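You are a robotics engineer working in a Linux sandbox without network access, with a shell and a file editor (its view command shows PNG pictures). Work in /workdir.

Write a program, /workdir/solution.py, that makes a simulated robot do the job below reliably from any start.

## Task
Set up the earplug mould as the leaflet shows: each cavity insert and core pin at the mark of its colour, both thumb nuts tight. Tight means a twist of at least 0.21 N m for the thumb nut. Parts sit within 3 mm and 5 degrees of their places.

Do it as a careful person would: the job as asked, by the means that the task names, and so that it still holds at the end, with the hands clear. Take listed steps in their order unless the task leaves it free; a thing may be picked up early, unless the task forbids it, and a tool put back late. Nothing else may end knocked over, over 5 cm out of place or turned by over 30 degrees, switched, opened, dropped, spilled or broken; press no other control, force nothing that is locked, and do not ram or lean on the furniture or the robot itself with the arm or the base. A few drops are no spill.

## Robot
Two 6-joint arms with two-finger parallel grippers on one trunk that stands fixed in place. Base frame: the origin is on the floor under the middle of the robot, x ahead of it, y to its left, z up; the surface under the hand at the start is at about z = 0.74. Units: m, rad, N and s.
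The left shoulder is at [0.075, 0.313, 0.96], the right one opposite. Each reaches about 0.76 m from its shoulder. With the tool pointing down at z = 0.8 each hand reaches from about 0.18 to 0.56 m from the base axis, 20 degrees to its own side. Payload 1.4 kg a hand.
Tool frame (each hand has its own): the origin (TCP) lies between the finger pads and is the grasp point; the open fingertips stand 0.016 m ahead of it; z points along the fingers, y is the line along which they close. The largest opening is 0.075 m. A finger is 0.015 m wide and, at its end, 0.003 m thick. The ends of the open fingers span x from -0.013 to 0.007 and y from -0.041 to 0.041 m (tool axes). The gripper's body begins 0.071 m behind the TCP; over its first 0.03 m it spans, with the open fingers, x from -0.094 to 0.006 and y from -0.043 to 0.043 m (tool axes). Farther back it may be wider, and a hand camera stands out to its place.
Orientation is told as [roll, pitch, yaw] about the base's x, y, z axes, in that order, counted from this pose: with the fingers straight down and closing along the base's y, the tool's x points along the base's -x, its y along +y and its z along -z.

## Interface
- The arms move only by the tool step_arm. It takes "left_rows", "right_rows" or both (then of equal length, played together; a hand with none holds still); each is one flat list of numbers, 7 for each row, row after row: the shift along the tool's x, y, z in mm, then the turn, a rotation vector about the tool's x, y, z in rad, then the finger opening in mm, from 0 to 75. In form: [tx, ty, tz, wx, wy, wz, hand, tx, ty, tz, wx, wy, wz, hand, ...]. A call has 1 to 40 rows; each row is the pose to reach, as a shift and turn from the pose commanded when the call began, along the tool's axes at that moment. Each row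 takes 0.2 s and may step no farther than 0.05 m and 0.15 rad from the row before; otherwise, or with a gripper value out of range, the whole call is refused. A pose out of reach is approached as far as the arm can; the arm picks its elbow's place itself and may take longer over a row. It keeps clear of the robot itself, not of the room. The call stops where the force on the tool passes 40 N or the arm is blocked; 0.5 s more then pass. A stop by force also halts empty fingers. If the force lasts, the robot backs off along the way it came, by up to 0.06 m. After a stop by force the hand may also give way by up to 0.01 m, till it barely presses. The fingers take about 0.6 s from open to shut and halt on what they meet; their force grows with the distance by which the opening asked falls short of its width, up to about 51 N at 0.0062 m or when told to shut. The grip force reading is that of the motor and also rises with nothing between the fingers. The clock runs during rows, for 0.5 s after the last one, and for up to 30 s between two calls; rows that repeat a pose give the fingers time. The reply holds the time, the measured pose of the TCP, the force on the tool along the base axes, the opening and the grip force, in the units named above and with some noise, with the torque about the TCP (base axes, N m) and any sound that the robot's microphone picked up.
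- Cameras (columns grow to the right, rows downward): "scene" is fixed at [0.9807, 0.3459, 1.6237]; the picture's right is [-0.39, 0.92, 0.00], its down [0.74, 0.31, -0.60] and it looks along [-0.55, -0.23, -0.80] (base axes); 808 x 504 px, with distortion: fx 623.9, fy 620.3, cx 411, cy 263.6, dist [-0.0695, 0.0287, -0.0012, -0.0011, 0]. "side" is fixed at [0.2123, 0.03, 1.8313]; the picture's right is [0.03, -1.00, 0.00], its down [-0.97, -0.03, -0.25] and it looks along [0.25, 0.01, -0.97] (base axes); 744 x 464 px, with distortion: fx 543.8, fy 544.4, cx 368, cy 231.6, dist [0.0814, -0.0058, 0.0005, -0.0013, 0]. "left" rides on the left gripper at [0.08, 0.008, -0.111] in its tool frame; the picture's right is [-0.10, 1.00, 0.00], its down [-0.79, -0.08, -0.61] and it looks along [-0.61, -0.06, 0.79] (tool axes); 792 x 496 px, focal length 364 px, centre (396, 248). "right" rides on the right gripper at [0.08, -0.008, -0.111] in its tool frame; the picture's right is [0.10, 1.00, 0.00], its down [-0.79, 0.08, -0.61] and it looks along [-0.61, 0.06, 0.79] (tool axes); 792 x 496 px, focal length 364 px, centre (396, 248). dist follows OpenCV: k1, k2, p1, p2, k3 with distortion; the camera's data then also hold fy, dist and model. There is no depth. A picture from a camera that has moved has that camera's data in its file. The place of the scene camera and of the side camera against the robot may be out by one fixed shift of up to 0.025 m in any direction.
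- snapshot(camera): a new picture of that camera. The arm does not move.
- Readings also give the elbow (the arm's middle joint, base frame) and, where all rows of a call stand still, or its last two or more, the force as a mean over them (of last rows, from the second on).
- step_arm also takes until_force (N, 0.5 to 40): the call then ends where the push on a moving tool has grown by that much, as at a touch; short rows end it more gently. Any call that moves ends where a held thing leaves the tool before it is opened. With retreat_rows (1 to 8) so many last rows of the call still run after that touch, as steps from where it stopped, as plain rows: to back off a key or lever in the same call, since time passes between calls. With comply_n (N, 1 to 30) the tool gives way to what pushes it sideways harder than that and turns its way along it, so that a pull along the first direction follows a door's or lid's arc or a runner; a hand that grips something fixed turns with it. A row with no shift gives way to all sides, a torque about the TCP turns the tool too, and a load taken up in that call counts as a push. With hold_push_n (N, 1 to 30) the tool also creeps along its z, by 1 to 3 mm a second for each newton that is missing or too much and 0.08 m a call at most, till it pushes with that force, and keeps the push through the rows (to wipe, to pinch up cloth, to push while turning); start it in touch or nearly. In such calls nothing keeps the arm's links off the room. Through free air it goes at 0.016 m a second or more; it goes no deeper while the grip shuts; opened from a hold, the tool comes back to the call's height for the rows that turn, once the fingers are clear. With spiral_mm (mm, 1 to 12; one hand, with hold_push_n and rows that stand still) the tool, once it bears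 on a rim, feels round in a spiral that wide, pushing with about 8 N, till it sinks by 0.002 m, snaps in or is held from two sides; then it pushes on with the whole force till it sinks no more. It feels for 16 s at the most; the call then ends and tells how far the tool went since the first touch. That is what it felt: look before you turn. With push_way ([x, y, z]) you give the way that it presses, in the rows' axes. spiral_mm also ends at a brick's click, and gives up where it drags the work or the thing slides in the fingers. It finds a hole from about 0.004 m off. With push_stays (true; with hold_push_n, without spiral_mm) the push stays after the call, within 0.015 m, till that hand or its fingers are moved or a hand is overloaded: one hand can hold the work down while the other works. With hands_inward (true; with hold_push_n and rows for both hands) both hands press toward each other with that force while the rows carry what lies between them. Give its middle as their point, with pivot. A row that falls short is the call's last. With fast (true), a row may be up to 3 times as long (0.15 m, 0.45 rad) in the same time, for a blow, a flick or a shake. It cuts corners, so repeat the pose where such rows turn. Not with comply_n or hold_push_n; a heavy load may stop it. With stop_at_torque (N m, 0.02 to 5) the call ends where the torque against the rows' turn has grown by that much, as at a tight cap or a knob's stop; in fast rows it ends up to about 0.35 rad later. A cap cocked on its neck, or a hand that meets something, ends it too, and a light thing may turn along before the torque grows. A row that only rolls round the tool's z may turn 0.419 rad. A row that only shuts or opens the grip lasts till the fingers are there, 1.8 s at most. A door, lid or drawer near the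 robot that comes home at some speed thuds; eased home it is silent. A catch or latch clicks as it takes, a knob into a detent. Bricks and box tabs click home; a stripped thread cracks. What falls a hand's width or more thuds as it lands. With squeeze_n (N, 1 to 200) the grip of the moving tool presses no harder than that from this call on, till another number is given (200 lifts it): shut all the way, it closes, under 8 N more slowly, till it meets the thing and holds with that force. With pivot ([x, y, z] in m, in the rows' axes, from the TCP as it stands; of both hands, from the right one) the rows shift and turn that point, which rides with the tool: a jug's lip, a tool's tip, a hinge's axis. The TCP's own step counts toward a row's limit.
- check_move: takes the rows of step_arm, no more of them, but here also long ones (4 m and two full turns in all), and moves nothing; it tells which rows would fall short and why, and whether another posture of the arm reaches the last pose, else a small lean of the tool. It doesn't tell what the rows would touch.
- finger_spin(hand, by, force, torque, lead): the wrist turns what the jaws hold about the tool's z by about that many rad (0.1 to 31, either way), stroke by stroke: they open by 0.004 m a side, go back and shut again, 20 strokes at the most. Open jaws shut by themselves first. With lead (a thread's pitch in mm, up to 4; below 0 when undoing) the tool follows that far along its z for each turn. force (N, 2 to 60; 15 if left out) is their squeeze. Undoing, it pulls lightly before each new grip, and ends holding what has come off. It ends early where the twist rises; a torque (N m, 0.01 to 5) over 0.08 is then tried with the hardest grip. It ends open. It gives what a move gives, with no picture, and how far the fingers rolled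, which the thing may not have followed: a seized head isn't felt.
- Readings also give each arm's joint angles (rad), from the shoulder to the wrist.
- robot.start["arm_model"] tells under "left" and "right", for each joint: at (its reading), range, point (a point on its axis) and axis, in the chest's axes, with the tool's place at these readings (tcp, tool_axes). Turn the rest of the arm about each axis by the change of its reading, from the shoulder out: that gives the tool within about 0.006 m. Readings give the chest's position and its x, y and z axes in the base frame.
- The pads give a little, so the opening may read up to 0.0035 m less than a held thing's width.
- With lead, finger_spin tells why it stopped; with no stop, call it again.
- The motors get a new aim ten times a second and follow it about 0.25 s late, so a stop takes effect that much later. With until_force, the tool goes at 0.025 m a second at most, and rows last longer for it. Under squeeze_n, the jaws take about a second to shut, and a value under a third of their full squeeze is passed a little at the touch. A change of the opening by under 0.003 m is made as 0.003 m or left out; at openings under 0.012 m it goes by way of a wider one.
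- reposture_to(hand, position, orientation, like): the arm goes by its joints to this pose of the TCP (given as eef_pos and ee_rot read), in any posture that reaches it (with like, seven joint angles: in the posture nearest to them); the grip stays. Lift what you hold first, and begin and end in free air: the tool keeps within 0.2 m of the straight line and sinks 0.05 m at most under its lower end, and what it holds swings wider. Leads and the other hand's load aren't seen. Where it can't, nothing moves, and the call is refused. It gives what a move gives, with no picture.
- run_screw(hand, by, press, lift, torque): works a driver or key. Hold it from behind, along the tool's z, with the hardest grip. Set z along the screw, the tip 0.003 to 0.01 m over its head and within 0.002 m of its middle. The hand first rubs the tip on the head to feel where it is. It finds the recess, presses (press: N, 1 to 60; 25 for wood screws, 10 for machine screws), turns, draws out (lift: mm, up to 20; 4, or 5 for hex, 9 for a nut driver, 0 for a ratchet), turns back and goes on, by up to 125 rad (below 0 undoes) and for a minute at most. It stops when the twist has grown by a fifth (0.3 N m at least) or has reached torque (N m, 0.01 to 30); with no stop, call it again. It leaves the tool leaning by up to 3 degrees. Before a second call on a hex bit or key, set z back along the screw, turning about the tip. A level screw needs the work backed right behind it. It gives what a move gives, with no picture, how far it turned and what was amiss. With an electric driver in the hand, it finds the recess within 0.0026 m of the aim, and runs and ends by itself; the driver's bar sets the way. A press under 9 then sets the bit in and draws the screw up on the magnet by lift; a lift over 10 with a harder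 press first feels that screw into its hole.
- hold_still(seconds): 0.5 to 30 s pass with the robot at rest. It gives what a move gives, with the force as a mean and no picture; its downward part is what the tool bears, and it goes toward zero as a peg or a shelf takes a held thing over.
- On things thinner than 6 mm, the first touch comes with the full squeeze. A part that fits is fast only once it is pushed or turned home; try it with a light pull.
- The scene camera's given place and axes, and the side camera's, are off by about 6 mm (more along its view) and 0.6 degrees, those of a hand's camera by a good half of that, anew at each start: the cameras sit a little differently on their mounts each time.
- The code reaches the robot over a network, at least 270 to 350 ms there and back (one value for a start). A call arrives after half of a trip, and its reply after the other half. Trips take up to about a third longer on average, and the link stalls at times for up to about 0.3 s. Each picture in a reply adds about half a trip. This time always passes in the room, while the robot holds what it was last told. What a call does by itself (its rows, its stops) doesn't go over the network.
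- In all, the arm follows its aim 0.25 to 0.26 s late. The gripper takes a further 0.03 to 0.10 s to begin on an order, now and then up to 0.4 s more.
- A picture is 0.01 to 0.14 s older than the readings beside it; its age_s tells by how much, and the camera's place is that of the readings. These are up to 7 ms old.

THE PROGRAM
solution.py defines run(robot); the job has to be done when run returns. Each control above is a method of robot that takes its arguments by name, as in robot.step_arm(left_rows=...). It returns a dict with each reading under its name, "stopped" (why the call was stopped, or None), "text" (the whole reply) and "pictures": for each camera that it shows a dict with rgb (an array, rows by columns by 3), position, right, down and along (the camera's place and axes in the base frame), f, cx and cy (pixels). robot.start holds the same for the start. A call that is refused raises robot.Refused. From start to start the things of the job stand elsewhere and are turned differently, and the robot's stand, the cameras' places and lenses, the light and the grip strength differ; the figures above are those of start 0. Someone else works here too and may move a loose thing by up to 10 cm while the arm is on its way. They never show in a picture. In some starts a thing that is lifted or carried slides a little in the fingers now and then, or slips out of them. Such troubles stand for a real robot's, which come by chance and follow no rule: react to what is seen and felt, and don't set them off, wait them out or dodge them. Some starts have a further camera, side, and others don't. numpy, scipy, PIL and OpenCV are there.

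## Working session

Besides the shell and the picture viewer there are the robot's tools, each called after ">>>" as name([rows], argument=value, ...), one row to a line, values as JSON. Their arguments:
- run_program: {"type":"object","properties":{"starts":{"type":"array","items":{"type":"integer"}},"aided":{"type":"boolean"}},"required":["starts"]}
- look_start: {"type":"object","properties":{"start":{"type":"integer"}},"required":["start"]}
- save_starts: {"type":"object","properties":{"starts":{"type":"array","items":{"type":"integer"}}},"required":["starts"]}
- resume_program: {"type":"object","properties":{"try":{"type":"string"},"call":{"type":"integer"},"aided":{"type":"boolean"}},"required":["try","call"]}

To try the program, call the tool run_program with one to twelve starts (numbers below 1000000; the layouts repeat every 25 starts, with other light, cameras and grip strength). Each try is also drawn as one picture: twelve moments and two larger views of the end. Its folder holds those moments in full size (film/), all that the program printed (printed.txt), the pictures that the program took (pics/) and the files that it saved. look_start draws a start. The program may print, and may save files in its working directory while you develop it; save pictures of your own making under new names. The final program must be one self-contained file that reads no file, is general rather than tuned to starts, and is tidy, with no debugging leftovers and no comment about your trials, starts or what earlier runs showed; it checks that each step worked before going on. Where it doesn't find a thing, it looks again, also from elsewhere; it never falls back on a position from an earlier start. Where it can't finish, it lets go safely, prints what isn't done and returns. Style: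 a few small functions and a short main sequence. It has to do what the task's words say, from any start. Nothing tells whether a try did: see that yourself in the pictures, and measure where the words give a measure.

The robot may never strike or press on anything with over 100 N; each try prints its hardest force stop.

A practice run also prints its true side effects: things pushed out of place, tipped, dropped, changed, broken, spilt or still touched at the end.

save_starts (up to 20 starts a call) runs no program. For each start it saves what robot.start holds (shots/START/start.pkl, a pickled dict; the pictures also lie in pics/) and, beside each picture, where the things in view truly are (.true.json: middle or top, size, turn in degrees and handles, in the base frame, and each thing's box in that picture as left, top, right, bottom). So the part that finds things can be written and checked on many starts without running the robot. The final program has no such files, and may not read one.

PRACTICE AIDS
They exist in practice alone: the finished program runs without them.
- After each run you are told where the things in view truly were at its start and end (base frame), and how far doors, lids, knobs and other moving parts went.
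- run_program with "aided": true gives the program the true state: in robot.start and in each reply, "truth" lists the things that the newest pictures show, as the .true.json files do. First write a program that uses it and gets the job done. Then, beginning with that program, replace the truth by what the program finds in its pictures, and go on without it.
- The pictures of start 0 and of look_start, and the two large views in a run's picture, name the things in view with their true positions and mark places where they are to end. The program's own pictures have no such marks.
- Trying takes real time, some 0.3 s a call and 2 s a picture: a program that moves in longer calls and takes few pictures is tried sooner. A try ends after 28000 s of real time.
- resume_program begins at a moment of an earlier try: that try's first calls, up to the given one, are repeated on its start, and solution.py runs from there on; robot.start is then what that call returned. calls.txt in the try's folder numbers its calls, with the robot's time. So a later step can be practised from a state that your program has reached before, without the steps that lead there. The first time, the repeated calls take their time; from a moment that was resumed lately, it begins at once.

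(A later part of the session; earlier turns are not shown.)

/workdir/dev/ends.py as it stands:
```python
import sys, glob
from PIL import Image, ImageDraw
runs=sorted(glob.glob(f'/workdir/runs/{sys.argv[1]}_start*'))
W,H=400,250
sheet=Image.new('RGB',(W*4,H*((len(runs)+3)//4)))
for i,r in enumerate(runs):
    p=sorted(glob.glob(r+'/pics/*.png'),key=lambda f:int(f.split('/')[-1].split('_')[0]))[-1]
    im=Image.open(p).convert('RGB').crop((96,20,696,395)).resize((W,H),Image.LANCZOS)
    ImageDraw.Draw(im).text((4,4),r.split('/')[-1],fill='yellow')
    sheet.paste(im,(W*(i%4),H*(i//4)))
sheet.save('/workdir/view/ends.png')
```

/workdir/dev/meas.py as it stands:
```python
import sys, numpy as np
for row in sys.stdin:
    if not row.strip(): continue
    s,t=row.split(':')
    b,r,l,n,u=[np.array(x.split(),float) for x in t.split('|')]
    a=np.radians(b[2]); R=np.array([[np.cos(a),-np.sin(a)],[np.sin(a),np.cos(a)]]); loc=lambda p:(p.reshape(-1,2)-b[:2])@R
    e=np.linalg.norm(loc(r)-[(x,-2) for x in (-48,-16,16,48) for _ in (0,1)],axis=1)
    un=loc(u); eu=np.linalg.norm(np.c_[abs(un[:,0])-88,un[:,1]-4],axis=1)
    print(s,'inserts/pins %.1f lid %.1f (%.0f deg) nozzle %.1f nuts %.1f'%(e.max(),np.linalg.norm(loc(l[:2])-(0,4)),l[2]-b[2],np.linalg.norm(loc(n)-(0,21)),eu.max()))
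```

```bash
cd /workdir; grep -v twist runs/074_start621/log.txt | cut -c1-160 | head -150
```

```text
[-1] STEP fit_nut thumb nut call 0
[0]    learn 14 1.1 [-0.65  0.59 -0.69 -0.11  2.79 -0.96] [  0.07   0.05 -12.03 -15.25 -15.5   35.6 ]
[1]    learn 15 1.3 [-0.84  0.41 -0.17  0.68  0.09 -0.15] [  0.07   0.89  -9.47 -18.38 -15.36  33.24]
[2]    track [ 0.08  0.27 -0.01 -0.06  0.13  0.02] 0.95 232
[2]  seated [6.85 1.82]
[3]    track [-0.76  0.41  0.23 -0.05 -0.25  0.11] 1.0 83
[3]  seated [7.39 1.68]
[3]    line up [-0.3   0.37  0.27]
[4]    track [-0.23 -0.03 -0.29  0.08  0.04  0.05] 1.0 81
[4]  seated [7.89 1.65]
[4]    line up [ -0.68  -0.34 -13.85]
[4] TROUBLE the fingers do not get round the thumb nut
[5]    learn 16 1.1 [ 0.43  1.85 -0.74 -0.67 -0.16  0.2 ] [  0.09  -0.29  -6.77 -20.33 -14.56  32.32]
[6]    learn 17 1.5 [-2.02  3.36 -1.5   0.74  1.38  0.53] [  0.24   0.59  -4.81 -26.57 -14.53  30.04]
[7]    track [ 0.04  0.1  -0.12  0.14  0.15 -0.11] 0.96 168
[7]  seated [7.51 1.82]
[8]    track [-0.67 -0.17  0.39 -0.12 -0.26 -0.02] 0.98 69
[8]  seated [8.3  1.38]
[8]    line up [-0.99 -0.2   0.48]
[9]    track [-0.5  -0.82 -0.23  0.07 -0.09 -0.07] 1.0 59
[9]  seated [8.15 1.56]
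[9]    line up [-0.11 -0.3   2.07]
[10]    track [-0.15  0.41  0.27 -0.08 -0.09 -0.02] 1.0 50
[10]  seated [7.89 1.44]
[10]    line up [ 0.71  0.02 -0.64]
[10]   gripped 0.0273
[11]    track [ 0.18 -0.09 -0.26  0.   -0.05 -0.19] 1.0 53
[11]  seated [7.55 1.53]
[11]    line up [-0.49  0.95  0.39]
[11]   gripped 0.0269
[12]    track [-0.06  0.12  0.07  0.06 -0.01  0.06] 0.89 49
[12]  seated [6.52 1.44]
[12]    line up [-0.17  1.32  0.73]
[12]   gripped 0.0269
[13]    track [ 0.34  0.08  0.16 -0.01  0.01 -0.12] 1.0 50
[13]  seated [6.18 1.57]
[13]    line up [-0.96  1.48  0.66]
[13]   gripped 0.0269
[14]    track [-0.6  -0.27 -0.26  0.04 -0.01  0.07] 1.0 52
[14]  seated [5.22 1.42]
[14]    line up [-1.5  -1.85  0.62]
[14]   gripped 0.0265
[15]    track [ 0.02 -0.1  -0.16  0.01 -0.01  0.09] 1.0 50
[15]  seated [4.84 1.4 ]
[15]    line up [ 0.99 -0.55 -0.6 ]
[15]   gripped 0.0265
[16]    track [ 0.13  0.22  0.16 -0.   -0.01  0.  ] 1.0 48
[16]  seated [4.22 1.64]
[16]    line up [ 0.93 -1.04 -0.32]
[16]   gripped 0.0269
[17]    track [-0.18 -0.11  0.04 -0.03 -0.02 -0.08] 1.0 52
[17]  seated [3.58 1.72]
[17]    line up [ 0.82  0.29 -0.46]
[17]   gripped 0.0269
[18]    track [0.52 0.3  0.23 0.06 0.03 0.07] 1.0 45
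[18]  seated [3.34 1.49]
[18]    line up [ 0.15 -0.43 -0.35]
[18]   gripped 0.0269
[19]    track [-0.32 -0.2   0.05 -0.01 -0.   -0.02] 1.0 51
[19]  seated [2.07 1.6 ]
[19]    line up [ 0.62 -1.11  0.12]
[19]   gripped 0.0269
[20]    track [ 0.14 -0.3  -0.23 -0.03 -0.03 -0.03] 1.0 46
[20]  seated [1.77 1.55]
[20]    line up [-1.94 -0.37 -1.08]
[20]   gripped 0.0269
[21]    track [ 0.11  0.16  0.32 -0.02  0.06  0.05] 1.0 48
[21]  seated [1.3  1.47]
[21]    line up [-0.05  0.14 -0.15]
[21]   gripped 0.0269
[21]   gripped 0.0261
[21]    tighten 40.0 0.36 0.085
[21]    tighten 34.6 0.38 0.085
[21]    tighten 25.6 0.44 0.085
[21]    tighten 25.2 0.44 0.085
[21]    tighten 23.8 0.47 0.085
[21]    tighten 14.2 0.47 0.085
[21]    tighten 17.4 0.46 0.085
[21]    tighten 11.5 0.51 0.085
[22]    track [-0.86 -0.37 -0.65 -0.03  0.38  0.21] 0.96 105
[22]  seated [-1.    1.93]
[22] STEP fit_nut thumb nut call 227
[23]    blob 109 0 False
[23]    blob 96 0 False
[23]    blob 76 0 False
[23]    blob 620 0.96 [ 466.5  -236.24  734.58    0.      0.      1.  ]
[23]   plan thumb nut [ 466.5  -236.24  734.58] [0. 0. 1.] clear 21.6 turn 0 slant 0 [ 0.  0. -1.]
[24]    blob 1814 0.95 [ 514.77 -215.54  739.15    0.      0.      1.  ]
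[24]   plan thumb nut [ 514.77 -215.54  739.15] [0. 0. 1.] clear 19.9 turn 0 slant 0 [ 0.  0. -1.]
[25]    blob 2633 0.93 [ 513.55 -215.92  740.95    0.      0.      1.  ]
[26]   near thumb nut [ 513.52 -215.92  741.36] [0.   0.01 1.  ] 0.78
[27]   near thumb nut [ 512.8  -216.44  742.72] [0.01 0.01 1.  ] 0.85
[28]   near thumb nut [ 512.78 -216.49  742.67] [0.01 0.01 1.  ] 0.86
[28]   first grip 0.0265
[28]   gripped 0.0265
[29]    held [-0.44  0.18  1.69  0.04  0.45 -0.  ] 0.97
[29]   place clear 0.012988142170982445 turn -10.004319060005864 view 136 slant 1.5219299286431927
[30]    held [ 0.04  0.07  0.13 -0.03  0.2   0.  ] 0.87
[30]    learn 18 0.7 [ 0.85  1.33  0.53  0.8   1.97 -1.3 ] [  0.24   3.41  -3.72 -27.84 -12.83  33.96]
[31]    held [ 0.11  0.   -0.08 -0.02  0.28  0.  ] 0.88
[31]    track [-1.52  0.2   0.3   0.08  0.27  0.29] 0.98 147
[31]   at [-1.86  1.59 19.43]
[32]    held [ 0.1   0.07 -0.07  0.04  0.2  -0.  ] 0.86
[32]    track [-0.5   0.39 -0.19 -0.04  0.1  -0.04] 0.97 145
[32]   at [-2.21  1.37  2.37]
[33]    held [ 0.08 -0.   -0.07  0.05  0.17 -0.  ] 0.89
[33]    track [ 0.33  0.09  0.3   0.04  0.16 -0.03] 1.0 137
[33]   at [-0.   -0.77  1.99]
[33]    trim 8 [0.04 0.07 0.  ]
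[34]    held [ 0.07 -0.12  0.   -0.01  0.37  0.  ] 0.87
[34]    track [-0.39 -1.65  0.25 -0.37  0.1  -0.04] 1.0 126
[34]   at [ 0.96 -0.26 -7.85]
[34]   touch -7.848999730260422
[34]    seek [ 0.96 -0.26 -7.85] 1.5
[34]    down -0.8415828572277866 -0.9329282326643327
[35]    held [ 0.02  0.07  0.08  0.08  0.58 -0.  ] 0.82
[35]    track [ 0.32  0.91 -0.33  0.12  0.06 -0.02] 1.0 128
[35]   at [ 1.17 -0.38 -0.89]
[36]    track [ 0.41  0.2  -0.22 -0.01 -0.02 -0.07] 0.99 123
[36]  seated [6.83 1.85]
[37]    track [-0.11  0.07  0.21 -0.1  -0.79  0.21] 0.99 158
[37]  seated [7.25 1.79]
[37]    line up [-0.18  0.12  0.81]
[38]    track [ 0.11  0.71  0.36  0.08 -0.32  0.06] 0.99 165
[38]  seated [7.26 1.67]
[38]    line up [0.72 1.52 0.89]
[39]    track [-0.41 -0.58  0.07 -0.03 -0.11 -0.07] 0.99 167
[39]  seated [7.35 1.48]
[39]    line up [-0.62 -0.94 -0.08]
[39]   gripped 0.0273
[40]    track [-0.17  0.58  0.16  0.13 -0.02 -0.03] 0.98 162
[40]  seated [6.79 1.36]
[40]    line up [ 0.63 -0.73  0.27]
[40]   gripped 0.0269
[41]    track [-0.17 -0.45 -0.07 -0.01  0.   -0.06] 0.99 165
[41]  seated [6.03 1.46]
[41]    line up [ 0.01 -0.16  0.61]
[41]   gripped 0.0265
[42]    track [-0.01  0.39  0.27  0.08 -0.01  0.01] 0.98 162
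[42]  seated [5.57 1.31]
[42]    line up [-0.28  0.72  1.18]
[42]   gripped 0.0265
[43]    track [-0.03 -0.79 -0.35 -0.12 -0.02 -0.26] 0.98 160
[43]  seated [4.79 1.59]
[43]    line up [1.48 1.31 1.46]
[43]   gripped 0.0269
[44]    track [ 0.17  0.52 -0.11  0.03 -0.01  0.26] 0.99 166
[44]  seated [4.28 1.24]
[44]    line up [ 0.44 -0.63 -1.98]
[44]   gripped 0.0269
```

```bash
cd /workdir; python3 dev/final.py; cp solution.py dev/final_075.py; cp -r src dev/src_075; wc solution.py; grep -n "log(" solution.py | head
```

```text
unused local sunk depth
1690 lines
 1689 10363 76496 solution.py
```

>>> run_program(starts=[712,713,714,715,716,717,718,719,720,721,722,723])

```text
start 712: the program ran to its end; ended at 1853 s after 961 calls; force stops 0; side effects: none; picture: runs/075_start712/film.png
truly, at the start (base frame, m): mould bolster middle [0.535, -0.005, 0.773], turned 25.0 degrees; cavity insert middle [0.457, 0.237, 0.758], turned -94.0 degrees; core pin middle [0.576, 0.213, 0.764], turned -94.0 degrees; cavity insert middle [0.464, 0.333, 0.758], turned -94.0 degrees; core pin middle [0.531, 0.216, 0.764], turned -94.0 degrees; cavity insert middle [0.454, 0.189, 0.758], turned -94.0 degrees; core pin middle [0.581, 0.293, 0.764], turned -94.0 degrees; cavity insert middle [0.461, 0.285, 0.758], turned -94.0 degrees; core pin middle [0.537, 0.296, 0.764], turned -94.0 degrees; mould lid plate middle [0.563, -0.214, 0.761], turned -87.0 degrees; filling nozzle middle [0.463, -0.219, 0.76], turned -87.0 degrees; thumb nut middle [0.46, -0.159, 0.752], turned -87.0 degrees; thumb nut middle [0.472, -0.368, 0.748], turned 169.0 degrees; plate tray middle [0.513, -0.217, 0.748], turned -87.0 degrees; insert tray middle [0.514, 0.257,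 0.754], turned -94.0 degrees
truly, at the end (base frame, m): mould bolster middle [0.292, -0.053, 0.773], turned 89.0 degrees; cavity insert middle [0.293, -0.101, 0.768], turned -154.0 degrees; core pin middle [0.293, -0.101, 0.788], turned -153.0 degrees; cavity insert middle [0.293, -0.069, 0.768], turned 141.0 degrees; core pin middle [0.294, -0.069, 0.788], turned 158.0 degrees; cavity insert middle [0.293, -0.037, 0.768], turned -145.0 degrees; core pin middle [0.294, -0.037, 0.788], turned 179.0 degrees; cavity insert middle [0.295, -0.005, 0.768], turned 174.0 degrees; core pin middle [0.295, -0.005, 0.788], turned 172.0 degrees; mould lid plate middle [0.288, -0.053, 0.787], turned 89.0 degrees; filling nozzle middle [0.271, -0.053, 0.798], turned 21.0 degrees; thumb nut middle [0.286, -0.141, 0.8], turned -89.0 degrees; thumb nut middle [0.289, 0.035, 0.8], turned -173.0 degrees; insert tray middle [0.514, 0.257, 0.754], turned -94.0 degrees; plate tray middle [0.513, -0.217, 0.748], turned -87.0 degrees
trouble: the right arm stopped in row 8 (right hand): the held thing left the tool; the commanded pose is now the measured one
thumb nut tight: the wrist reads 0.47 N m
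thumb nut tight: the wrist reads 0.50 N m
the mould is set up

start 713: the program ran to its end; ended at 1857 s after 960 calls; force stops 0; side effects: none; picture: runs/075_start713/film.png
truly, at the start (base frame, m): mould bolster middle [0.53, -0.05, 0.773], turned 165.0 degrees; cavity insert middle [0.455, 0.142, 0.758], turned -96.0 degrees; core pin middle [0.573, 0.114, 0.764], turned -96.0 degrees; cavity insert middle [0.464, 0.238, 0.758], turned -96.0 degrees; core pin middle [0.528, 0.119, 0.764], turned -96.0 degrees; cavity insert middle [0.45, 0.094, 0.758], turned -96.0 degrees; core pin middle [0.58, 0.194, 0.764], turned -96.0 degrees; cavity insert middle [0.459, 0.19, 0.758], turned -96.0 degrees; core pin middle [0.536, 0.198, 0.764], turned -96.0 degrees; mould lid plate middle [0.563, -0.311, 0.761], turned -86.0 degrees; filling nozzle middle [0.463, -0.317, 0.76], turned -86.0 degrees; thumb nut middle [0.459, -0.257, 0.752], turned -86.0 degrees; thumb nut middle [0.484, -0.436, 0.75], turned 123.0 degrees; plate tray middle [0.513, -0.314, 0.748], turned -86.0 degrees; insert tray middle [0.512, 0.161, 0.754], turned -96.0 degrees
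truly, at the end (base frame, m): mould bolster middle [0.311, -0.076, 0.773], turned 92.0 degrees; cavity insert middle [0.315, -0.124, 0.768], turned -45.0 degrees; core pin middle [0.314, -0.124, 0.788], turned 162.0 degrees; cavity insert middle [0.314, -0.092, 0.768], turned 175.0 degrees; core pin middle [0.314, -0.092, 0.788], turned 157.0 degrees; cavity insert middle [0.313, -0.06, 0.768], turned -165.0 degrees; core pin middle [0.313, -0.06, 0.788], turned 171.0 degrees; cavity insert middle [0.312, -0.028, 0.768], turned -164.0 degrees; core pin middle [0.311, -0.028, 0.788], turned 163.0 degrees; mould lid plate middle [0.307, -0.076, 0.787], turned 92.0 degrees; filling nozzle middle [0.29, -0.076, 0.798], turned 64.0 degrees; thumb nut middle [0.31, -0.164, 0.8], turned -103.0 degrees; thumb nut middle [0.304, 0.012, 0.8], turned 160.0 degrees; plate tray middle [0.513, -0.314, 0.748], turned -86.0 degrees; insert tray middle [0.512, 0.161, 0.754], turned -96.0 degrees
thumb nut tight: the wrist reads 0.47 N m
thumb nut tight: the wrist reads 0.52 N m
the mould is set up

start 714: the program ran to its end; ended at 2103 s after 1001 calls; force stops 0; side effects: none; picture: runs/075_start714/film.png
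truly, at the start (base frame, m): mould bolster middle [0.556, 0.039, 0.773], turned 168.0 degrees; cavity insert middle [0.449, 0.289, 0.758], turned -90.0 degrees; core pin middle [0.569, 0.272, 0.764], turned -90.0 degrees; cavity insert middle [0.45, 0.385, 0.758], turned -90.0 degrees; core pin middle [0.524, 0.272, 0.764], turned -90.0 degrees; cavity insert middle [0.449, 0.241, 0.758], turned -90.0 degrees; core pin middle [0.57, 0.352, 0.764], turned -90.0 degrees; cavity insert middle [0.449, 0.337, 0.758], turned -90.0 degrees; core pin middle [0.525, 0.352, 0.764], turned -90.0 degrees; mould lid plate middle [0.567, -0.15, 0.761], turned -89.0 degrees; filling nozzle middle [0.467, -0.153, 0.76], turned -89.0 degrees; thumb nut middle [0.465, -0.093, 0.752], turned -89.0 degrees; thumb nut middle [0.383, -0.296, 0.748], turned -172.0 degrees; plate tray middle [0.517, -0.152, 0.748], turned -89.0 degrees; insert tray middle [0.504, 0.312, 0.754], turned -90.0 degrees
truly, at the end (base frame, m): mould bolster middle [0.284, -0.054, 0.773], turned 93.0 degrees; cavity insert middle [0.288, -0.102, 0.768], turned 93.0 degrees; core pin middle [0.289, -0.102, 0.788], turned 154.0 degrees; cavity insert middle [0.287, -0.07, 0.768], turned 157.0 degrees; core pin middle [0.287, -0.07, 0.788], turned 144.0 degrees; cavity insert middle [0.285, -0.038, 0.768], turned -159.0 degrees; core pin middle [0.286, -0.038, 0.788], turned -165.0 degrees; cavity insert middle [0.283, -0.006, 0.768], turned 179.0 degrees; core pin middle [0.284, -0.005, 0.788], turned 108.0 degrees; mould lid plate middle [0.28, -0.054, 0.787], turned 93.0 degrees; filling nozzle middle [0.263, -0.055, 0.798], turned -27.0 degrees; thumb nut middle [0.276, 0.034, 0.8], turned -99.0 degrees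; thumb nut middle [0.284, -0.142, 0.8], turned -173.0 degrees; insert tray middle [0.504, 0.312, 0.754], turned -90.0 degrees; plate tray middle [0.517, -0.151, 0.748], turned -89.0 degrees
trouble: the left arm fell short
thumb nut tight: the wrist reads 0.50 N m
thumb nut tight: the wrist reads 0.51 N m
the mould is set up

start 715: the program ran to its end; ended at 1836 s after 914 calls; force stops 0; side effects: none; picture: runs/075_start715/film.png
truly, at the start (base frame, m): mould bolster middle [0.545, 0.064, 0.773], turned 32.0 degrees; cavity insert middle [0.445, 0.251, 0.758], turned -89.0 degrees; core pin middle [0.566, 0.237, 0.764], turned -89.0 degrees; cavity insert middle [0.443, 0.347, 0.758], turned -89.0 degrees; core pin middle [0.521, 0.236, 0.764], turned -89.0 degrees; cavity insert middle [0.447, 0.203, 0.758], turned -89.0 degrees; core pin middle [0.564, 0.317, 0.764], turned -89.0 degrees; cavity insert middle [0.444, 0.299, 0.758], turned -89.0 degrees; core pin middle [0.519, 0.316, 0.764], turned -89.0 degrees; mould lid plate middle [0.57, -0.215, 0.761], turned -90.0 degrees; filling nozzle middle [0.47, -0.215, 0.76], turned -90.0 degrees; thumb nut middle [0.47, -0.155, 0.752], turned -90.0 degrees; thumb nut middle [0.475, -0.294, 0.752], turned 29.0 degrees; plate tray middle [0.52, -0.215, 0.748], turned -90.0 degrees; insert tray middle [0.5, 0.276, 0.754], turned -89.0 degrees
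truly, at the end (base frame, m): mould bolster middle [0.302, -0.05, 0.773], turned 97.0 degrees; cavity insert middle [0.31, -0.098, 0.768], turned -139.0 degrees; core pin middle [0.31, -0.098, 0.788], turned -129.0 degrees; cavity insert middle [0.306, -0.066, 0.768], turned 157.0 degrees; core pin middle [0.307, -0.066, 0.788], turned 123.0 degrees; cavity insert middle [0.302, -0.034, 0.768], turned -139.0 degrees; core pin middle [0.303, -0.034, 0.788], turned 164.0 degrees; cavity insert middle [0.299, -0.003, 0.768], turned -171.0 degrees; core pin middle [0.299, -0.003, 0.788], turned -174.0 degrees; mould lid plate middle [0.298, -0.051, 0.787], turned 97.0 degrees; filling nozzle middle [0.282, -0.053, 0.798], turned 26.0 degrees; thumb nut middle [0.288, 0.037, 0.8], turned -86.0 degrees; thumb nut middle [0.309, -0.138, 0.8], turned 38.0 degrees; insert tray middle [0.5, 0.276, 0.754], turned -89.0 degrees; plate tray middle [0.52, -0.215, 0.748], turned -90.0 degrees
thumb nut tight: the wrist reads 0.48 N m
thumb nut tight: the wrist reads 0.52 N m
the mould is set up

start 716: the program ran to its end; ended at 2708 s after 1366 calls; force stops 0; side effects: none; picture: runs/075_start716/film.png
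truly, at the start (base frame, m): mould bolster middle [0.547, 0.083, 0.773], turned -60.0 degrees; cavity insert middle [0.448, 0.312, 0.758], turned -93.0 degrees; core pin middle [0.567, 0.289, 0.764], turned -93.0 degrees; cavity insert middle [0.454, 0.408, 0.758], turned -93.0 degrees; core pin middle [0.522, 0.292, 0.764], turned -93.0 degrees; cavity insert middle [0.446, 0.264, 0.758], turned -93.0 degrees; core pin middle [0.572, 0.369, 0.764], turned -93.0 degrees; cavity insert middle [0.451, 0.36, 0.758], turned -93.0 degrees; core pin middle [0.527, 0.372, 0.764], turned -93.0 degrees; mould lid plate middle [0.57, -0.165, 0.761], turned -90.0 degrees; filling nozzle middle [0.47, -0.165, 0.76], turned -90.0 degrees; thumb nut middle [0.47, -0.105, 0.752], turned -90.0 degrees; thumb nut middle [0.452, -0.321, 0.748], turned -14.0 degrees; insert tray middle [0.505, 0.333, 0.754], turned -93.0 degrees; plate tray middle [0.52, -0.165, 0.748], turned -90.0 degrees
truly, at the end (base frame, m): mould bolster middle [0.296, -0.049, 0.773], turned -86.0 degrees; cavity insert middle [0.291, -0.001, 0.768], turned -129.0 degrees; core pin middle [0.291, -0.002, 0.788], turned -176.0 degrees; cavity insert middle [0.293, -0.033, 0.768], turned 156.0 degrees; core pin middle [0.293, -0.034, 0.788], turned 112.0 degrees; cavity insert middle [0.295, -0.065, 0.768], turned -146.0 degrees; core pin middle [0.296, -0.065, 0.788], turned -148.0 degrees; cavity insert middle [0.297, -0.097, 0.768], turned -162.0 degrees; core pin middle [0.297, -0.097, 0.788], turned 109.0 degrees; mould lid plate middle [0.3, -0.049, 0.787], turned -86.0 degrees; filling nozzle middle [0.318, -0.048, 0.798], turned -64.0 degrees; thumb nut middle [0.294, 0.039, 0.8], turned -104.0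 degrees; thumb nut middle [0.305, -0.137, 0.8], turned -176.0 degrees; insert tray middle [0.505, 0.333, 0.754], turned -93.0 degrees; plate tray middle [0.52, -0.165, 0.748], turned -90.0 degrees
trouble: the left arm fell short
trouble: the left arm stopped in row 2 (left hand): the arm was blocked; the commanded pose is now the measured one
thumb nut tight: the wrist reads 0.48 N m
trouble: the right arm stopped in row 7 (right hand): the held thing left the tool; the commanded pose is now the measured one
trouble: the thumb nut is not to be seen within reach
trouble: the thumb nut does not go in
trouble: the thumb nut does not go in
trouble: the thumb nut does not go in
thumb nut tight: the wrist reads 0.54 N m
the mould is set up

start 717: the program ran to its end; ended at 1988 s after 950 calls; force stops 0; side effects: none; picture: runs/075_start717/film.png
truly, at the start (base frame, m): mould bolster middle [0.525, 0.044, 0.773], turned 144.0 degrees; cavity insert middle [0.465, 0.261, 0.758], turned -90.0 degrees; core pin middle [0.585, 0.245, 0.764], turned -90.0 degrees; cavity insert middle [0.465, 0.357, 0.758], turned -90.0 degrees; core pin middle [0.54, 0.245, 0.764], turned -90.0 degrees; cavity insert middle [0.465, 0.213, 0.758], turned -90.0 degrees; core pin middle [0.585, 0.325, 0.764], turned -90.0 degrees; cavity insert middle [0.465, 0.309, 0.758], turned -90.0 degrees; core pin middle [0.54, 0.325, 0.764], turned -90.0 degrees; mould lid plate middle [0.52, -0.185, 0.761], turned -86.0 degrees; filling nozzle middle [0.42, -0.191, 0.76], turned -86.0 degrees; thumb nut middle [0.416, -0.131, 0.752], turned -86.0 degrees; thumb nut middle [0.424, -0.311, 0.75], turned 70.0 degrees; plate tray middle [0.47, -0.188, 0.748], turned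 -87.0 degrees; insert tray middle [0.52, 0.285, 0.754], turned -90.0 degrees
truly, at the end (base frame, m): mould bolster middle [0.304, -0.052, 0.773], turned 94.0 degrees; cavity insert middle [0.309, -0.101, 0.768], turned -154.0 degrees; core pin middle [0.309, -0.101, 0.788], turned -119.0 degrees; cavity insert middle [0.307, -0.069, 0.768], turned 152.0 degrees; core pin middle [0.307, -0.069, 0.788], turned 120.0 degrees; cavity insert middle [0.305, -0.037, 0.768], turned 167.0 degrees; core pin middle [0.305, -0.037, 0.788], turned -169.0 degrees; cavity insert middle [0.303, -0.005, 0.768], turned -174.0 degrees; core pin middle [0.303, -0.005, 0.788], turned 113.0 degrees; mould lid plate middle [0.3, -0.053, 0.787], turned 94.0 degrees; filling nozzle middle [0.282, -0.054, 0.798], turned 25.0 degrees; thumb nut middle [0.306, -0.141, 0.8], turned -100.0 degrees; thumb nut middle [0.294, 0.035, 0.8], turned 96.0 degrees; insert tray middle [0.52, 0.285, 0.754], turned -90.0 degrees; plate tray middle [0.47, -0.188, 0.748], turned -87.0 degrees
thumb nut tight: the wrist reads 0.47 N m
thumb nut tight: the wrist reads 0.47 N m
the mould is set up

start 718: the program ran to its end; ended at 1895 s after 974 calls; force stops 0; side effects: none; picture: runs/075_start718/film.png
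truly, at the start (base frame, m): mould bolster middle [0.506, 0.028, 0.773], turned -179.0 degrees; cavity insert middle [0.457, 0.251, 0.758], turned -94.0 degrees; core pin middle [0.576, 0.227, 0.764], turned -94.0 degrees; cavity insert middle [0.464, 0.347, 0.758], turned -94.0 degrees; core pin middle [0.531, 0.23, 0.764], turned -94.0 degrees; cavity insert middle [0.454, 0.203, 0.758], turned -94.0 degrees; core pin middle [0.581, 0.307, 0.764], turned -94.0 degrees; cavity insert middle [0.461, 0.299, 0.758], turned -94.0 degrees; core pin middle [0.537, 0.31, 0.764], turned -94.0 degrees; mould lid plate middle [0.532, -0.19, 0.761], turned -90.0 degrees; filling nozzle middle [0.432, -0.19, 0.76], turned -90.0 degrees; thumb nut middle [0.432, -0.13, 0.752], turned -90.0 degrees; thumb nut middle [0.485, -0.369, 0.748], turned -22.0 degrees; plate tray middle [0.482, -0.19, 0.748], turned -90.0 degrees; insert tray middle [0.514, 0.271, 0.754], turned -94.0 degrees
truly, at the end (base frame, m): mould bolster middle [0.291, -0.05, 0.773], turned -87.0 degrees; cavity insert middle [0.287, -0.002, 0.768], turned -179.0 degrees; core pin middle [0.287, -0.002, 0.788], turned 155.0 degrees; cavity insert middle [0.289, -0.034, 0.768], turned -153.0 degrees; core pin middle [0.289, -0.034, 0.788], turned -170.0 degrees; cavity insert middle [0.29, -0.066, 0.768], turned -129.0 degrees; core pin middle [0.291, -0.066, 0.788], turned 106.0 degrees; cavity insert middle [0.292, -0.098, 0.768], turned -157.0 degrees; core pin middle [0.292, -0.098, 0.788], turned 180.0 degrees; mould lid plate middle [0.296, -0.049, 0.787], turned -87.0 degrees; filling nozzle middle [0.313, -0.049, 0.798], turned -160.0 degrees; thumb nut middle [0.291, 0.038, 0.8], turned -105.0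 degrees; thumb nut middle [0.3, -0.137, 0.8], turned -4.0 degrees; insert tray middle [0.514, 0.271, 0.754], turned -94.0 degrees; plate tray middle [0.482, -0.19, 0.748], turned -90.0 degrees
thumb nut tight: the wrist reads 0.48 N m
thumb nut tight: the wrist reads 0.55 N m
the mould is set up

start 719: the program ran to its end; ended at 1962 s after 984 calls; force stops 0; side effects: none; picture: runs/075_start719/film.png
truly, at the start (base frame, m): mould bolster middle [0.549, 0.036, 0.773], turned 3.0 degrees; cavity insert middle [0.459, 0.326, 0.758], turned -96.0 degrees; core pin middle [0.577, 0.298, 0.764], turned -96.0 degrees; cavity insert middle [0.469, 0.421, 0.758], turned -96.0 degrees; core pin middle [0.532, 0.302, 0.764], turned -96.0 degrees; cavity insert middle [0.454, 0.278, 0.758], turned -96.0 degrees; core pin middle [0.585, 0.377, 0.764], turned -96.0 degrees; cavity insert middle [0.464, 0.374, 0.758], turned -96.0 degrees; core pin middle [0.54, 0.382, 0.764], turned -96.0 degrees; mould lid plate middle [0.57, -0.165, 0.761], turned -90.0 degrees; filling nozzle middle [0.47, -0.165, 0.76], turned -90.0 degrees; thumb nut middle [0.47, -0.105, 0.752], turned -90.0 degrees; thumb nut middle [0.485, -0.326, 0.748], turned -43.0 degrees; insert tray middle [0.516, 0.344, 0.754], turned -96.0 degrees; plate tray middle [0.52, -0.165, 0.748], turned -90.0 degrees
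truly, at the end (base frame, m): mould bolster middle [0.298, -0.053, 0.773], turned 90.0 degrees; cavity insert middle [0.3, -0.101, 0.768], turned -69.0 degrees; core pin middle [0.3, -0.101, 0.788], turned 145.0 degrees; cavity insert middle [0.301, -0.069, 0.768], turned -170.0 degrees; core pin middle [0.3, -0.069, 0.788], turned 164.0 degrees; cavity insert middle [0.3, -0.037, 0.768], turned 161.0 degrees; core pin middle [0.3, -0.037, 0.788], turned 160.0 degrees; cavity insert middle [0.3, -0.005, 0.768], turned 160.0 degrees; core pin middle [0.3, -0.005, 0.788], turned 103.0 degrees; mould lid plate middle [0.294, -0.053, 0.787], turned 90.0 degrees; filling nozzle middle [0.277, -0.053, 0.798], turned -47.0 degrees; thumb nut middle [0.294, 0.035, 0.8], turned -106.0 degrees; thumb nut middle [0.294, -0.141, 0.8], turned -41.0 degrees; insert tray middle [0.516, 0.344, 0.754], turned -96.0 degrees; plate tray middle [0.52, -0.165, 0.748], turned -90.0 degrees
thumb nut tight: the wrist reads 0.45 N m
thumb nut tight: the wrist reads 0.53 N m
the mould is set up

start 720: the program ran to its end; ended at 1891 s after 970 calls; force stops 0; side effects: none; picture: runs/075_start720/film.png
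truly, at the start (base frame, m): mould bolster middle [0.473, -0.006, 0.773], turned -175.0 degrees; cavity insert middle [0.464, 0.201, 0.758], turned -88.0 degrees; core pin middle [0.584, 0.189, 0.764], turned -88.0 degrees; cavity insert middle [0.461, 0.297, 0.758], turned -88.0 degrees; core pin middle [0.539, 0.187, 0.764], turned -88.0 degrees; cavity insert middle [0.465, 0.153, 0.758], turned -88.0 degrees; core pin middle [0.582, 0.269, 0.764], turned -88.0 degrees; cavity insert middle [0.462, 0.249, 0.758], turned -88.0 degrees; core pin middle [0.537, 0.267, 0.764], turned -88.0 degrees; mould lid plate middle [0.541, -0.244, 0.761], turned -91.0 degrees; filling nozzle middle [0.441, -0.242, 0.76], turned -91.0 degrees; thumb nut middle [0.442, -0.182, 0.752], turned -91.0 degrees; thumb nut middle [0.43, -0.324, 0.752], turned 9.0 degrees; plate tray middle [0.491, -0.243, 0.748], turned -91.0 degrees; insert tray middle [0.518, 0.227, 0.754], turned -88.0 degrees
truly, at the end (base frame, m): mould bolster middle [0.3, 0.003, 0.773], turned -94.0 degrees; cavity insert middle [0.302, 0.051, 0.768], turned -173.0 degrees; core pin middle [0.302, 0.052, 0.788], turned -156.0 degrees; cavity insert middle [0.3, 0.02, 0.768], turned -150.0 degrees; core pin middle [0.299, 0.02, 0.788], turned -157.0 degrees; cavity insert middle [0.298, -0.012, 0.768], turned -123.0 degrees; core pin middle [0.298, -0.012, 0.788], turned -137.0 degrees; cavity insert middle [0.296, -0.044, 0.768], turned -138.0 degrees; core pin middle [0.296, -0.044, 0.788], turned -151.0 degrees; mould lid plate middle [0.304, 0.004, 0.787], turned -94.0 degrees; filling nozzle middle [0.322, 0.003, 0.798], turned -49.0 degrees; thumb nut middle [0.299, -0.085, 0.8], turned -97.0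 degrees; thumb nut middle [0.31, 0.091, 0.8], turned 16.0 degrees; plate tray middle [0.491, -0.243, 0.748], turned -91.0 degrees; insert tray middle [0.518, 0.227, 0.754], turned -88.0 degrees
thumb nut tight: the wrist reads 0.50 N m
trouble: the fingers do not get round the thumb nut
thumb nut tight: the wrist reads 0.50 N m
the mould is set up

start 721: the program ran to its end; ended at 1895 s after 976 calls; force stops 0; side effects: none; picture: runs/075_start721/film.png
truly, at the start (base frame, m): mould bolster middle [0.498, 0.105, 0.773], turned 37.0 degrees; cavity insert middle [0.449, 0.308, 0.758], turned -90.0 degrees; core pin middle [0.569, 0.292, 0.764], turned -90.0 degrees; cavity insert middle [0.449, 0.404, 0.758], turned -90.0 degrees; core pin middle [0.524, 0.292, 0.764], turned -90.0 degrees; cavity insert middle [0.449, 0.26, 0.758], turned -90.0 degrees; core pin middle [0.569, 0.372, 0.764], turned -90.0 degrees; cavity insert middle [0.449, 0.356, 0.758], turned -90.0 degrees; core pin middle [0.524, 0.372, 0.764], turned -90.0 degrees; mould lid plate middle [0.561, -0.159, 0.761], turned -85.0 degrees; filling nozzle middle [0.461, -0.167, 0.76], turned -85.0 degrees; thumb nut middle [0.456, -0.107, 0.752], turned -85.0 degrees; thumb nut middle [0.452, -0.239, 0.752], turned -50.0 degrees; plate tray middle [0.511, -0.163, 0.748], turned -85.0 degrees; insert tray middle [0.504, 0.332, 0.754], turned -90.0 degrees
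truly, at the end (base frame, m): mould bolster middle [0.285, -0.058, 0.773], turned 98.0 degrees; cavity insert middle [0.294, -0.106, 0.768], turned -60.0 degrees; core pin middle [0.295, -0.105, 0.788], turned -128.0 degrees; cavity insert middle [0.289, -0.074, 0.768], turned -163.0 degrees; core pin middle [0.29, -0.074, 0.788], turned -166.0 degrees; cavity insert middle [0.285, -0.042, 0.768], turned -170.0 degrees; core pin middle [0.286, -0.042, 0.788], turned -174.0 degrees; cavity insert middle [0.281, -0.011, 0.768], turned 177.0 degrees; core pin middle [0.281, -0.011, 0.788], turned 177.0 degrees; mould lid plate middle [0.282, -0.059, 0.787], turned 98.0 degrees; filling nozzle middle [0.265, -0.061, 0.798], turned 24.0 degrees; thumb nut middle [0.269, 0.028, 0.8], turned -87.0 degrees; thumb nut middle [0.293, -0.146, 0.8], turned -49.0 degrees; insert tray middle [0.504, 0.332, 0.754], turned -90.0 degrees; plate tray middle [0.511, -0.163, 0.748], turned -85.0 degrees
thumb nut tight: the wrist reads 0.50 N m
thumb nut tight: the wrist reads 0.45 N m
the mould is set up

start 722: the program ran to its end; ended at 1905 s after 939 calls; force stops 0; side effects: none; picture: runs/075_start722/film.png
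truly, at the start (base frame, m): mould bolster middle [0.534, 0.092, 0.773], turned 98.0 degrees; cavity insert middle [0.465, 0.311, 0.758], turned -90.0 degrees; core pin middle [0.585, 0.295, 0.764], turned -90.0 degrees; cavity insert middle [0.465, 0.407, 0.758], turned -90.0 degrees; core pin middle [0.54, 0.295, 0.764], turned -90.0 degrees; cavity insert middle [0.465, 0.263, 0.758], turned -90.0 degrees; core pin middle [0.585, 0.375, 0.764], turned -90.0 degrees; cavity insert middle [0.465, 0.359, 0.758], turned -90.0 degrees; core pin middle [0.54, 0.375, 0.764], turned -90.0 degrees; mould lid plate middle [0.551, -0.155, 0.761], turned -85.0 degrees; filling nozzle middle [0.451, -0.163, 0.76], turned -85.0 degrees; thumb nut middle [0.446, -0.104, 0.752], turned -85.0 degrees; thumb nut middle [0.475, -0.237, 0.752], turned -43.0 degrees; plate tray middle [0.501, -0.159, 0.748], turned -85.0 degrees; insert tray middle [0.52, 0.335, 0.754], turned -90.0 degrees
truly, at the end (base frame, m): mould bolster middle [0.297, -0.066, 0.773], turned 96.0 degrees; cavity insert middle [0.304, -0.114, 0.768], turned -62.0 degrees; core pin middle [0.304, -0.114, 0.788], turned 160.0 degrees; cavity insert middle [0.301, -0.082, 0.768], turned -174.0 degrees; core pin middle [0.301, -0.083, 0.788], turned -159.0 degrees; cavity insert middle [0.297, -0.051, 0.768], turned -171.0 degrees; core pin middle [0.298, -0.051, 0.788], turned -176.0 degrees; cavity insert middle [0.294, -0.019, 0.768], turned 177.0 degrees; core pin middle [0.294, -0.019, 0.788], turned 106.0 degrees; mould lid plate middle [0.293, -0.067, 0.787], turned 96.0 degrees; filling nozzle middle [0.276, -0.07, 0.798], turned 24.0 degrees; thumb nut middle [0.302, -0.154, 0.8], turned -103.0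 degrees; thumb nut middle [0.284, 0.021, 0.8], turned -26.0 degrees; insert tray middle [0.52, 0.335, 0.754], turned -90.0 degrees; plate tray middle [0.501, -0.159, 0.748], turned -85.0 degrees
thumb nut tight: the wrist reads 0.47 N m
thumb nut tight: the wrist reads 0.49 N m
the mould is set up

start 723: the program ran to its end; ended at 2141 s after 1092 calls; force stops 0; side effects: none; picture: runs/075_start723/film.png
truly, at the start (base frame, m): mould bolster middle [0.54, 0.124, 0.773], turned 7.0 degrees; cavity insert middle [0.502, 0.281, 0.758], turned -88.0 degrees; core pin middle [0.623, 0.269, 0.764], turned -88.0 degrees; cavity insert middle [0.499, 0.377, 0.758], turned -88.0 degrees; core pin middle [0.578, 0.267, 0.764], turned -88.0 degrees; cavity insert middle [0.504, 0.233, 0.758], turned -88.0 degrees; core pin middle [0.62, 0.349, 0.764], turned -88.0 degrees; cavity insert middle [0.501, 0.329, 0.758], turned -88.0 degrees; core pin middle [0.575, 0.347, 0.764], turned -88.0 degrees; mould lid plate middle [0.617, -0.159, 0.761], turned -87.0 degrees; filling nozzle middle [0.517, -0.165, 0.76], turned -87.0 degrees; thumb nut middle [0.514, -0.105, 0.752], turned -87.0 degrees; thumb nut middle [0.528, -0.251, 0.752], turned -15.0 degrees; insert tray middle [0.557, 0.307, 0.754], turned -88.0 degrees
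truly, at the end (base frame, m): mould bolster middle [0.303, -0.055, 0.773], turned 98.0 degrees; cavity insert middle [0.312, -0.102, 0.768], turned -44.0 degrees; core pin middle [0.312, -0.102, 0.788], turned 159.0 degrees; cavity insert middle [0.307, -0.071, 0.768], turned -166.0 degrees; core pin middle [0.307, -0.07, 0.788], turned -148.0 degrees; cavity insert middle [0.304, -0.039, 0.768], turned -164.0 degrees; core pin middle [0.303, -0.039, 0.788], turned 171.0 degrees; cavity insert middle [0.298, -0.008, 0.768], turned -175.0 degrees; core pin middle [0.298, -0.008, 0.788], turned -177.0 degrees; mould lid plate middle [0.299, -0.056, 0.787], turned 98.0 degrees; filling nozzle middle [0.282, -0.058, 0.798], turned -1.0 degrees; thumb nut middle [0.287, 0.032, 0.8], turned -103.0 degrees; thumb nut middle [0.312, -0.143, 0.8], turned -10.0 degrees; insert tray middle [0.557, 0.307, 0.754], turned -88.0 degrees; plate tray middle [0.567, -0.162, 0.748], turned -87.0 degrees
trouble: the lid does not go down over the studs
thumb nut tight: the wrist reads 0.47 N m
thumb nut tight: the wrist reads 0.53 N m
the mould is set up
```

```bash
cd /workdir
python3 dev/meas.py <<'EOT'
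712:292 -53 89|293 -101 293 -101 293 -69 294 -69 293 -37 294 -37 295 -5 295 -5|288 -53 89|271 -53|286 -141 289 35
713:311 -76 92|315 -124 314 -124 314 -92 314 -92 313 -60 313 -60 312 -28 311 -28|307 -76 92|290 -76|310 -164 304 12
714:284 -54 93|288 -102 289 -102 287 -70 287 -70 285 -38 286 -38 283 -6 284 -5|280 -54 93|263 -55|276 34 284 -142
715:302 -50 97|310 -98 310 -98 306 -66 307 -66 302 -34 303 -34 299 -3 299 -3|298 -51 97|282 -53|288 37 309 -138
716:296 -49 -86|291 -1 291 -2 293 -33 293 -34 295 -65 296 -65 297 -97 297 -97|300 -49 -86|318 -48|294 39 305 -137
717:304 -52 94|309 -101 309 -101 307 -69 307 -69 305 -37 305 -37 303 -5 303 -5|300 -53 94|282 -54|306 -141 294 35
718:291 -50 -87|287 -2 287 -2 289 -34 289 -34 290 -66 291 -66 292 -98 292 -98|296 -49 -87|313 -49|291 38 300 -137
719:298 -53 90|300 -101 300 -101 301 -69 300 -69 300 -37 300 -37 300 -5 300 -5|294 -53 90|277 -53|294 35 294 -141
720:300 3 -94|302 51 302 52 300 20 299 20 298 -12 298 -12 296 -44 296 -44|304 4 -94|322 3|299 -85 310 91
721:285 -58 98|294 -106 295 -105 289 -74 290 -74 285 -42 286 -42 281 -11 281 -11|282 -59 98|265 -61|269 28 293 -146
722:297 -66 96|304 -114 304 -114 301 -82 301 -83 297 -51 298 -51 294 -19 294 -19|293 -67 96|276 -70|302 -154 284 21
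723:303 -55 98|312 -102 312 -102 307 -71 307 -70 304 -39 303 -39 298 -8 298 -8|299 -56 98|282 -58|287 32 312 -143
EOT
python3 dev/ends.py 075; cat dev/sheet.py; awk '{print $1,$2,$4}' runs/075_start716/calls.txt | grep -n reposture | tr '\n' ';'
```

```text
712 inserts/pins 1.3 lid 0.1 (0 deg) nozzle 0.4 nuts 0.5
713 inserts/pins 0.7 lid 0.1 (0 deg) nozzle 0.7 nuts 0.2
714 inserts/pins 1.1 lid 0.2 (0 deg) nozzle 0.1 nuts 0.7
715 inserts/pins 1.2 lid 0.5 (0 deg) nozzle 1.0 nuts 0.7
716 inserts/pins 0.9 lid 0.3 (0 deg) nozzle 1.1 nuts 1.2
717 inserts/pins 1.3 lid 0.7 (0 deg) nozzle 1.2 nuts 0.9
718 inserts/pins 1.2 lid 1.3 (0 deg) nozzle 1.0 nuts 0.8
719 inserts/pins 1.0 lid 0.0 (0 deg) nozzle 0.0 nuts 0.0
720 inserts/pins 1.5 lid 1.3 (0 deg) nozzle 1.8 nuts 1.2
721 inserts/pins 1.4 lid 1.1 (0 deg) nozzle 0.8 nuts 0.6
722 inserts/pins 1.3 lid 0.6 (0 deg) nozzle 1.8 nuts 0.2
723 inserts/pins 1.3 lid 0.4 (0 deg) nozzle 0.2 nuts 0.8
import glob, sys, json
from PIL import Image, ImageDraw
r='/workdir/runs/'+sys.argv[1]; sel=[int(x) for x in sys.argv[2:]]
calls=[l.split() for l in open(r+'/calls.txt')]
snaps=[int(c[0]) for c in calls if c[-1]=='snapshot']
ps=sorted([p for p in glob.glob(r+'/pics/*.png') if not p.split('/')[-1].startswith('000')],key=lambda f:int(f.split('/')[-1].split('_')[0]))
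m=dict(zip(snaps,ps)); W,H=400,250
sheet=Image.new('RGB',(W*4,H*((len(sel)+3)//4)))
for i,c in enumerate(sel):
    im=Image.open(m[c]).convert('RGB').resize((W,H),Image.LANCZOS).point(lambda v:min(255,int(v*1.4)))
    ImageDraw.Draw(im).text((4,4),f'{c}',fill='yellow'); sheet.paste(im,(W*(i%4),H*(i//4)))
    d=json.load(open(m[c][:-4]+'.json')); print(c,d['position'],d['along'])
sheet.save('/workdir/view/sheet.png')
54:54 112.0 reposture_to;58:58 117.7 reposture_to;78:78 165.5 reposture_to;82:82 171.1 reposture_to;541:541 1104.6 reposture_to;545:545 1110.2 reposture_to;597:597 1243.7 reposture_to;601:601 1249.3 reposture_to;721:721 1489.2 reposture_to;724:724 1493.5 reposture_to;800:800 1619.1 reposture_to;803:803 1623.3 reposture_to;886:886 1758.8 reposture_to;889:889 1763.1 reposture_to;
```

View /workdir/view/ends.png

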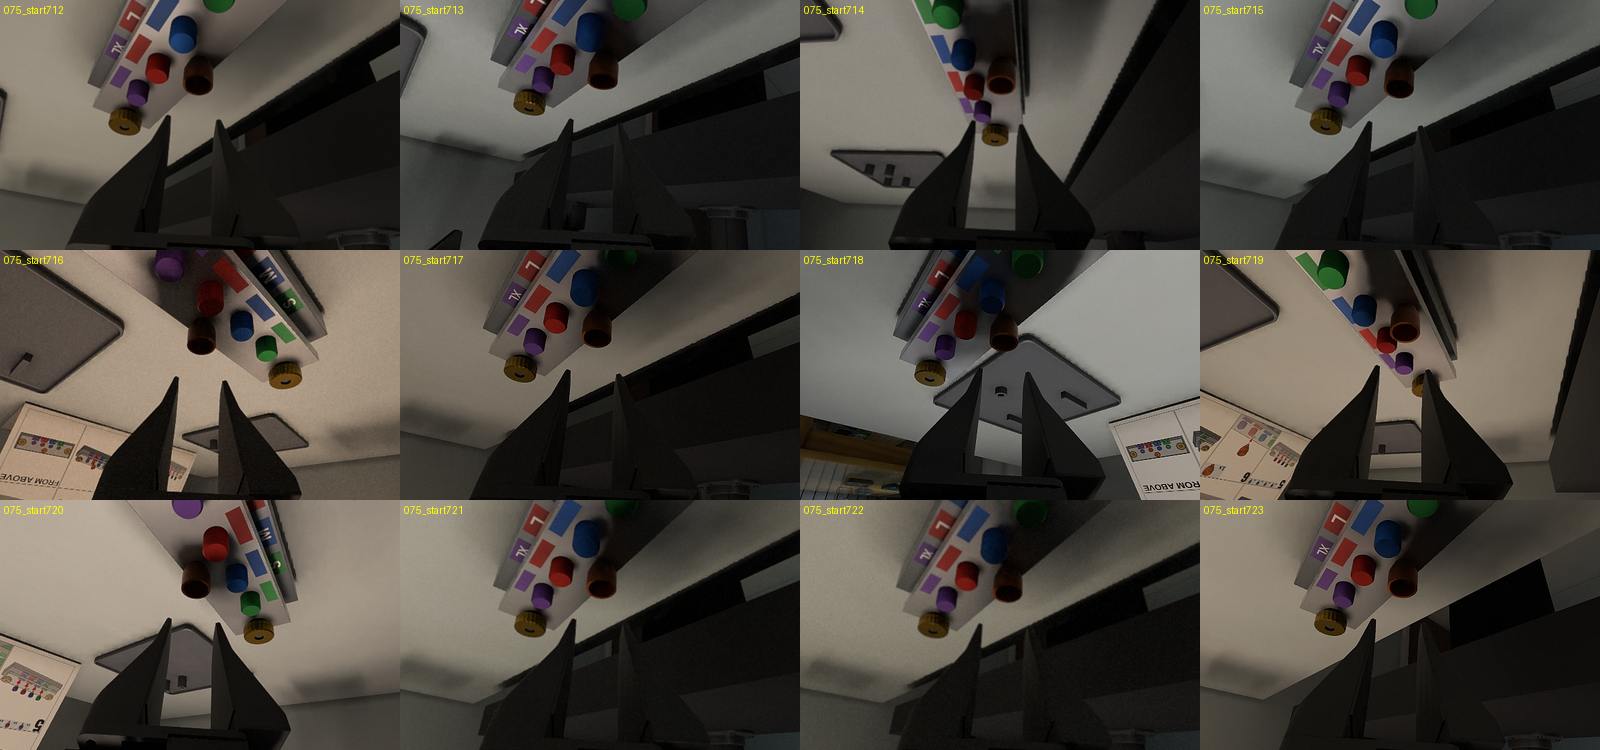

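```bash
cd /workdir; grep snapshot runs/075_start716/calls.txt | awk '$1>525 && $1<960{printf "%s ", $1}'; echo; sed -n 48,86p runs/075_start716/calls.txt | awk '{printf "%s:%s:%s ", $1,$2,$4}'
```

```text
527 529 531 536 547 549 550 552 554 556 558 560 562 564 566 568 570 572 574 576 579 581 583 585 587 589 591 593 604 606 607 609 611 613 615 617 619 621 623 625 627 629 631 633 635 637 639 646 648 650 652 654 661 665 667 669 671 674 679 681 683 685 689 694 696 698 700 710 716 726 728 730 732 737 741 743 745 747 753 758 760 762 764 769 774 776 778 780 790 795 805 807 809 811 825 829 831 833 835 841 845 847 849 851 858 863 865 867 869 874 881 891 897 899 901 903 905 913 915 921 923 925 927 929 933 935 937 939 941 948 952 956 958 
48:101.5:step_arm 49:103.3:step_arm 50:105.0:step_arm 51:107.0:step_arm 52:108.5:step_arm 53:111.0:step_arm 54:112.0:reposture_to 55:113.5:step_arm 56:114.9:step_arm 57:116.6:step_arm 58:117.7:reposture_to 59:122.7:step_arm 60:128.4:step_arm 61:128.7:snapshot 62:135.1:step_arm 63:140.0:step_arm 64:140.3:snapshot 65:143.8:step_arm 66:144.2:snapshot 67:147.3:step_arm 68:148.9:step_arm 69:150.6:step_arm 70:152.3:step_arm 71:154.3:step_arm 72:155.7:step_arm 73:156.9:step_arm 74:158.7:step_arm 75:160.1:step_arm 76:161.8:step_arm 77:164.4:step_arm 78:165.5:reposture_to 79:166.9:step_arm 80:168.4:step_arm 81:170.0:step_arm 82:171.1:reposture_to 83:176.0:step_arm 84:181.9:step_arm 85:182.2:snapshot 86:188.8:step_arm 
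```

```bash
cd /workdir; python3 dev/sheet.py 075_start716 531 536 547 549 552 568 570 574 604 607 611 623 625 627 629 631 633 635 637 639 646 648 650 652 > /tmp/o.txt; cat /tmp/o.txt | cut -c1-90
```

```text
531 [0.3708, -0.3219, 0.8712] [0.6361, -0.0167, -0.7715]
536 [0.3696, -0.3197, 0.9096] [0.6341, -0.0213, -0.773]
547 [0.2099, -0.1366, 1.0222] [0.4873, 0.5929, -0.6411]
549 [0.2083, -0.2026, 0.9774] [0.63, 0.4444, -0.6368]
552 [0.2715, -0.2665, 1.0666] [0.6794, 0.1514, -0.718]
568 [0.1819, -0.1208, 1.0638] [0.3714, 0.5939, -0.7138]
570 [0.3176, -0.3573, 1.0375] [0.8451, -0.1555, -0.5116]
574 [0.3813, -0.2053, 0.8985] [0.7128, -0.3824, -0.588]
604 [0.2126, -0.1364, 1.0185] [0.4842, 0.5821, -0.6533]
607 [0.2429, -0.2388, 0.9757] [0.3831, 0.6701, -0.6358]
611 [0.3639, -0.201, 0.8815] [0.7581, -0.4891, -0.4314]
623 [0.1274, -0.2659, 1.0464] [0.6253, 0.3446, -0.7003]
625 [0.3343, -0.2789, 0.8566] [0.9582, 0.0903, -0.2717]
627 [0.4065, -0.3709, 0.8734] [0.4487, 0.764, -0.4637]
629 [0.1656, -0.1082, 1.0513] [0.3094, 0.6385, -0.7047]
631 [0.2844, -0.337, 1.0212] [0.8604, -0.1057, -0.4985]
633 [0.3378, -0.2987, 0.8558] [0.9411, 0.2137, -0.2623]
635 [0.3354, -0.3075, 0.8399] [0.9341, 0.2538, -0.251]
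637 [0.3443, -0.3037, 0.8213] [0.9346, 0.2642, -0.2381]
639 [0.3371, -0.3054, 0.8034] [0.933, 0.2576, -0.2513]
646 [0.3395, -0.3064, 0.8449] [0.9356, 0.2647, -0.2335]
648 [0.2728, -0.113, 1.0144] [0.4032, 0.3225, -0.8564]
650 [0.2529, -0.1755, 0.9688] [0.4164, 0.3158, -0.8526]
652 [0.2516, -0.1715, 0.9547] [0.4122, 0.3119, -0.8561]
```

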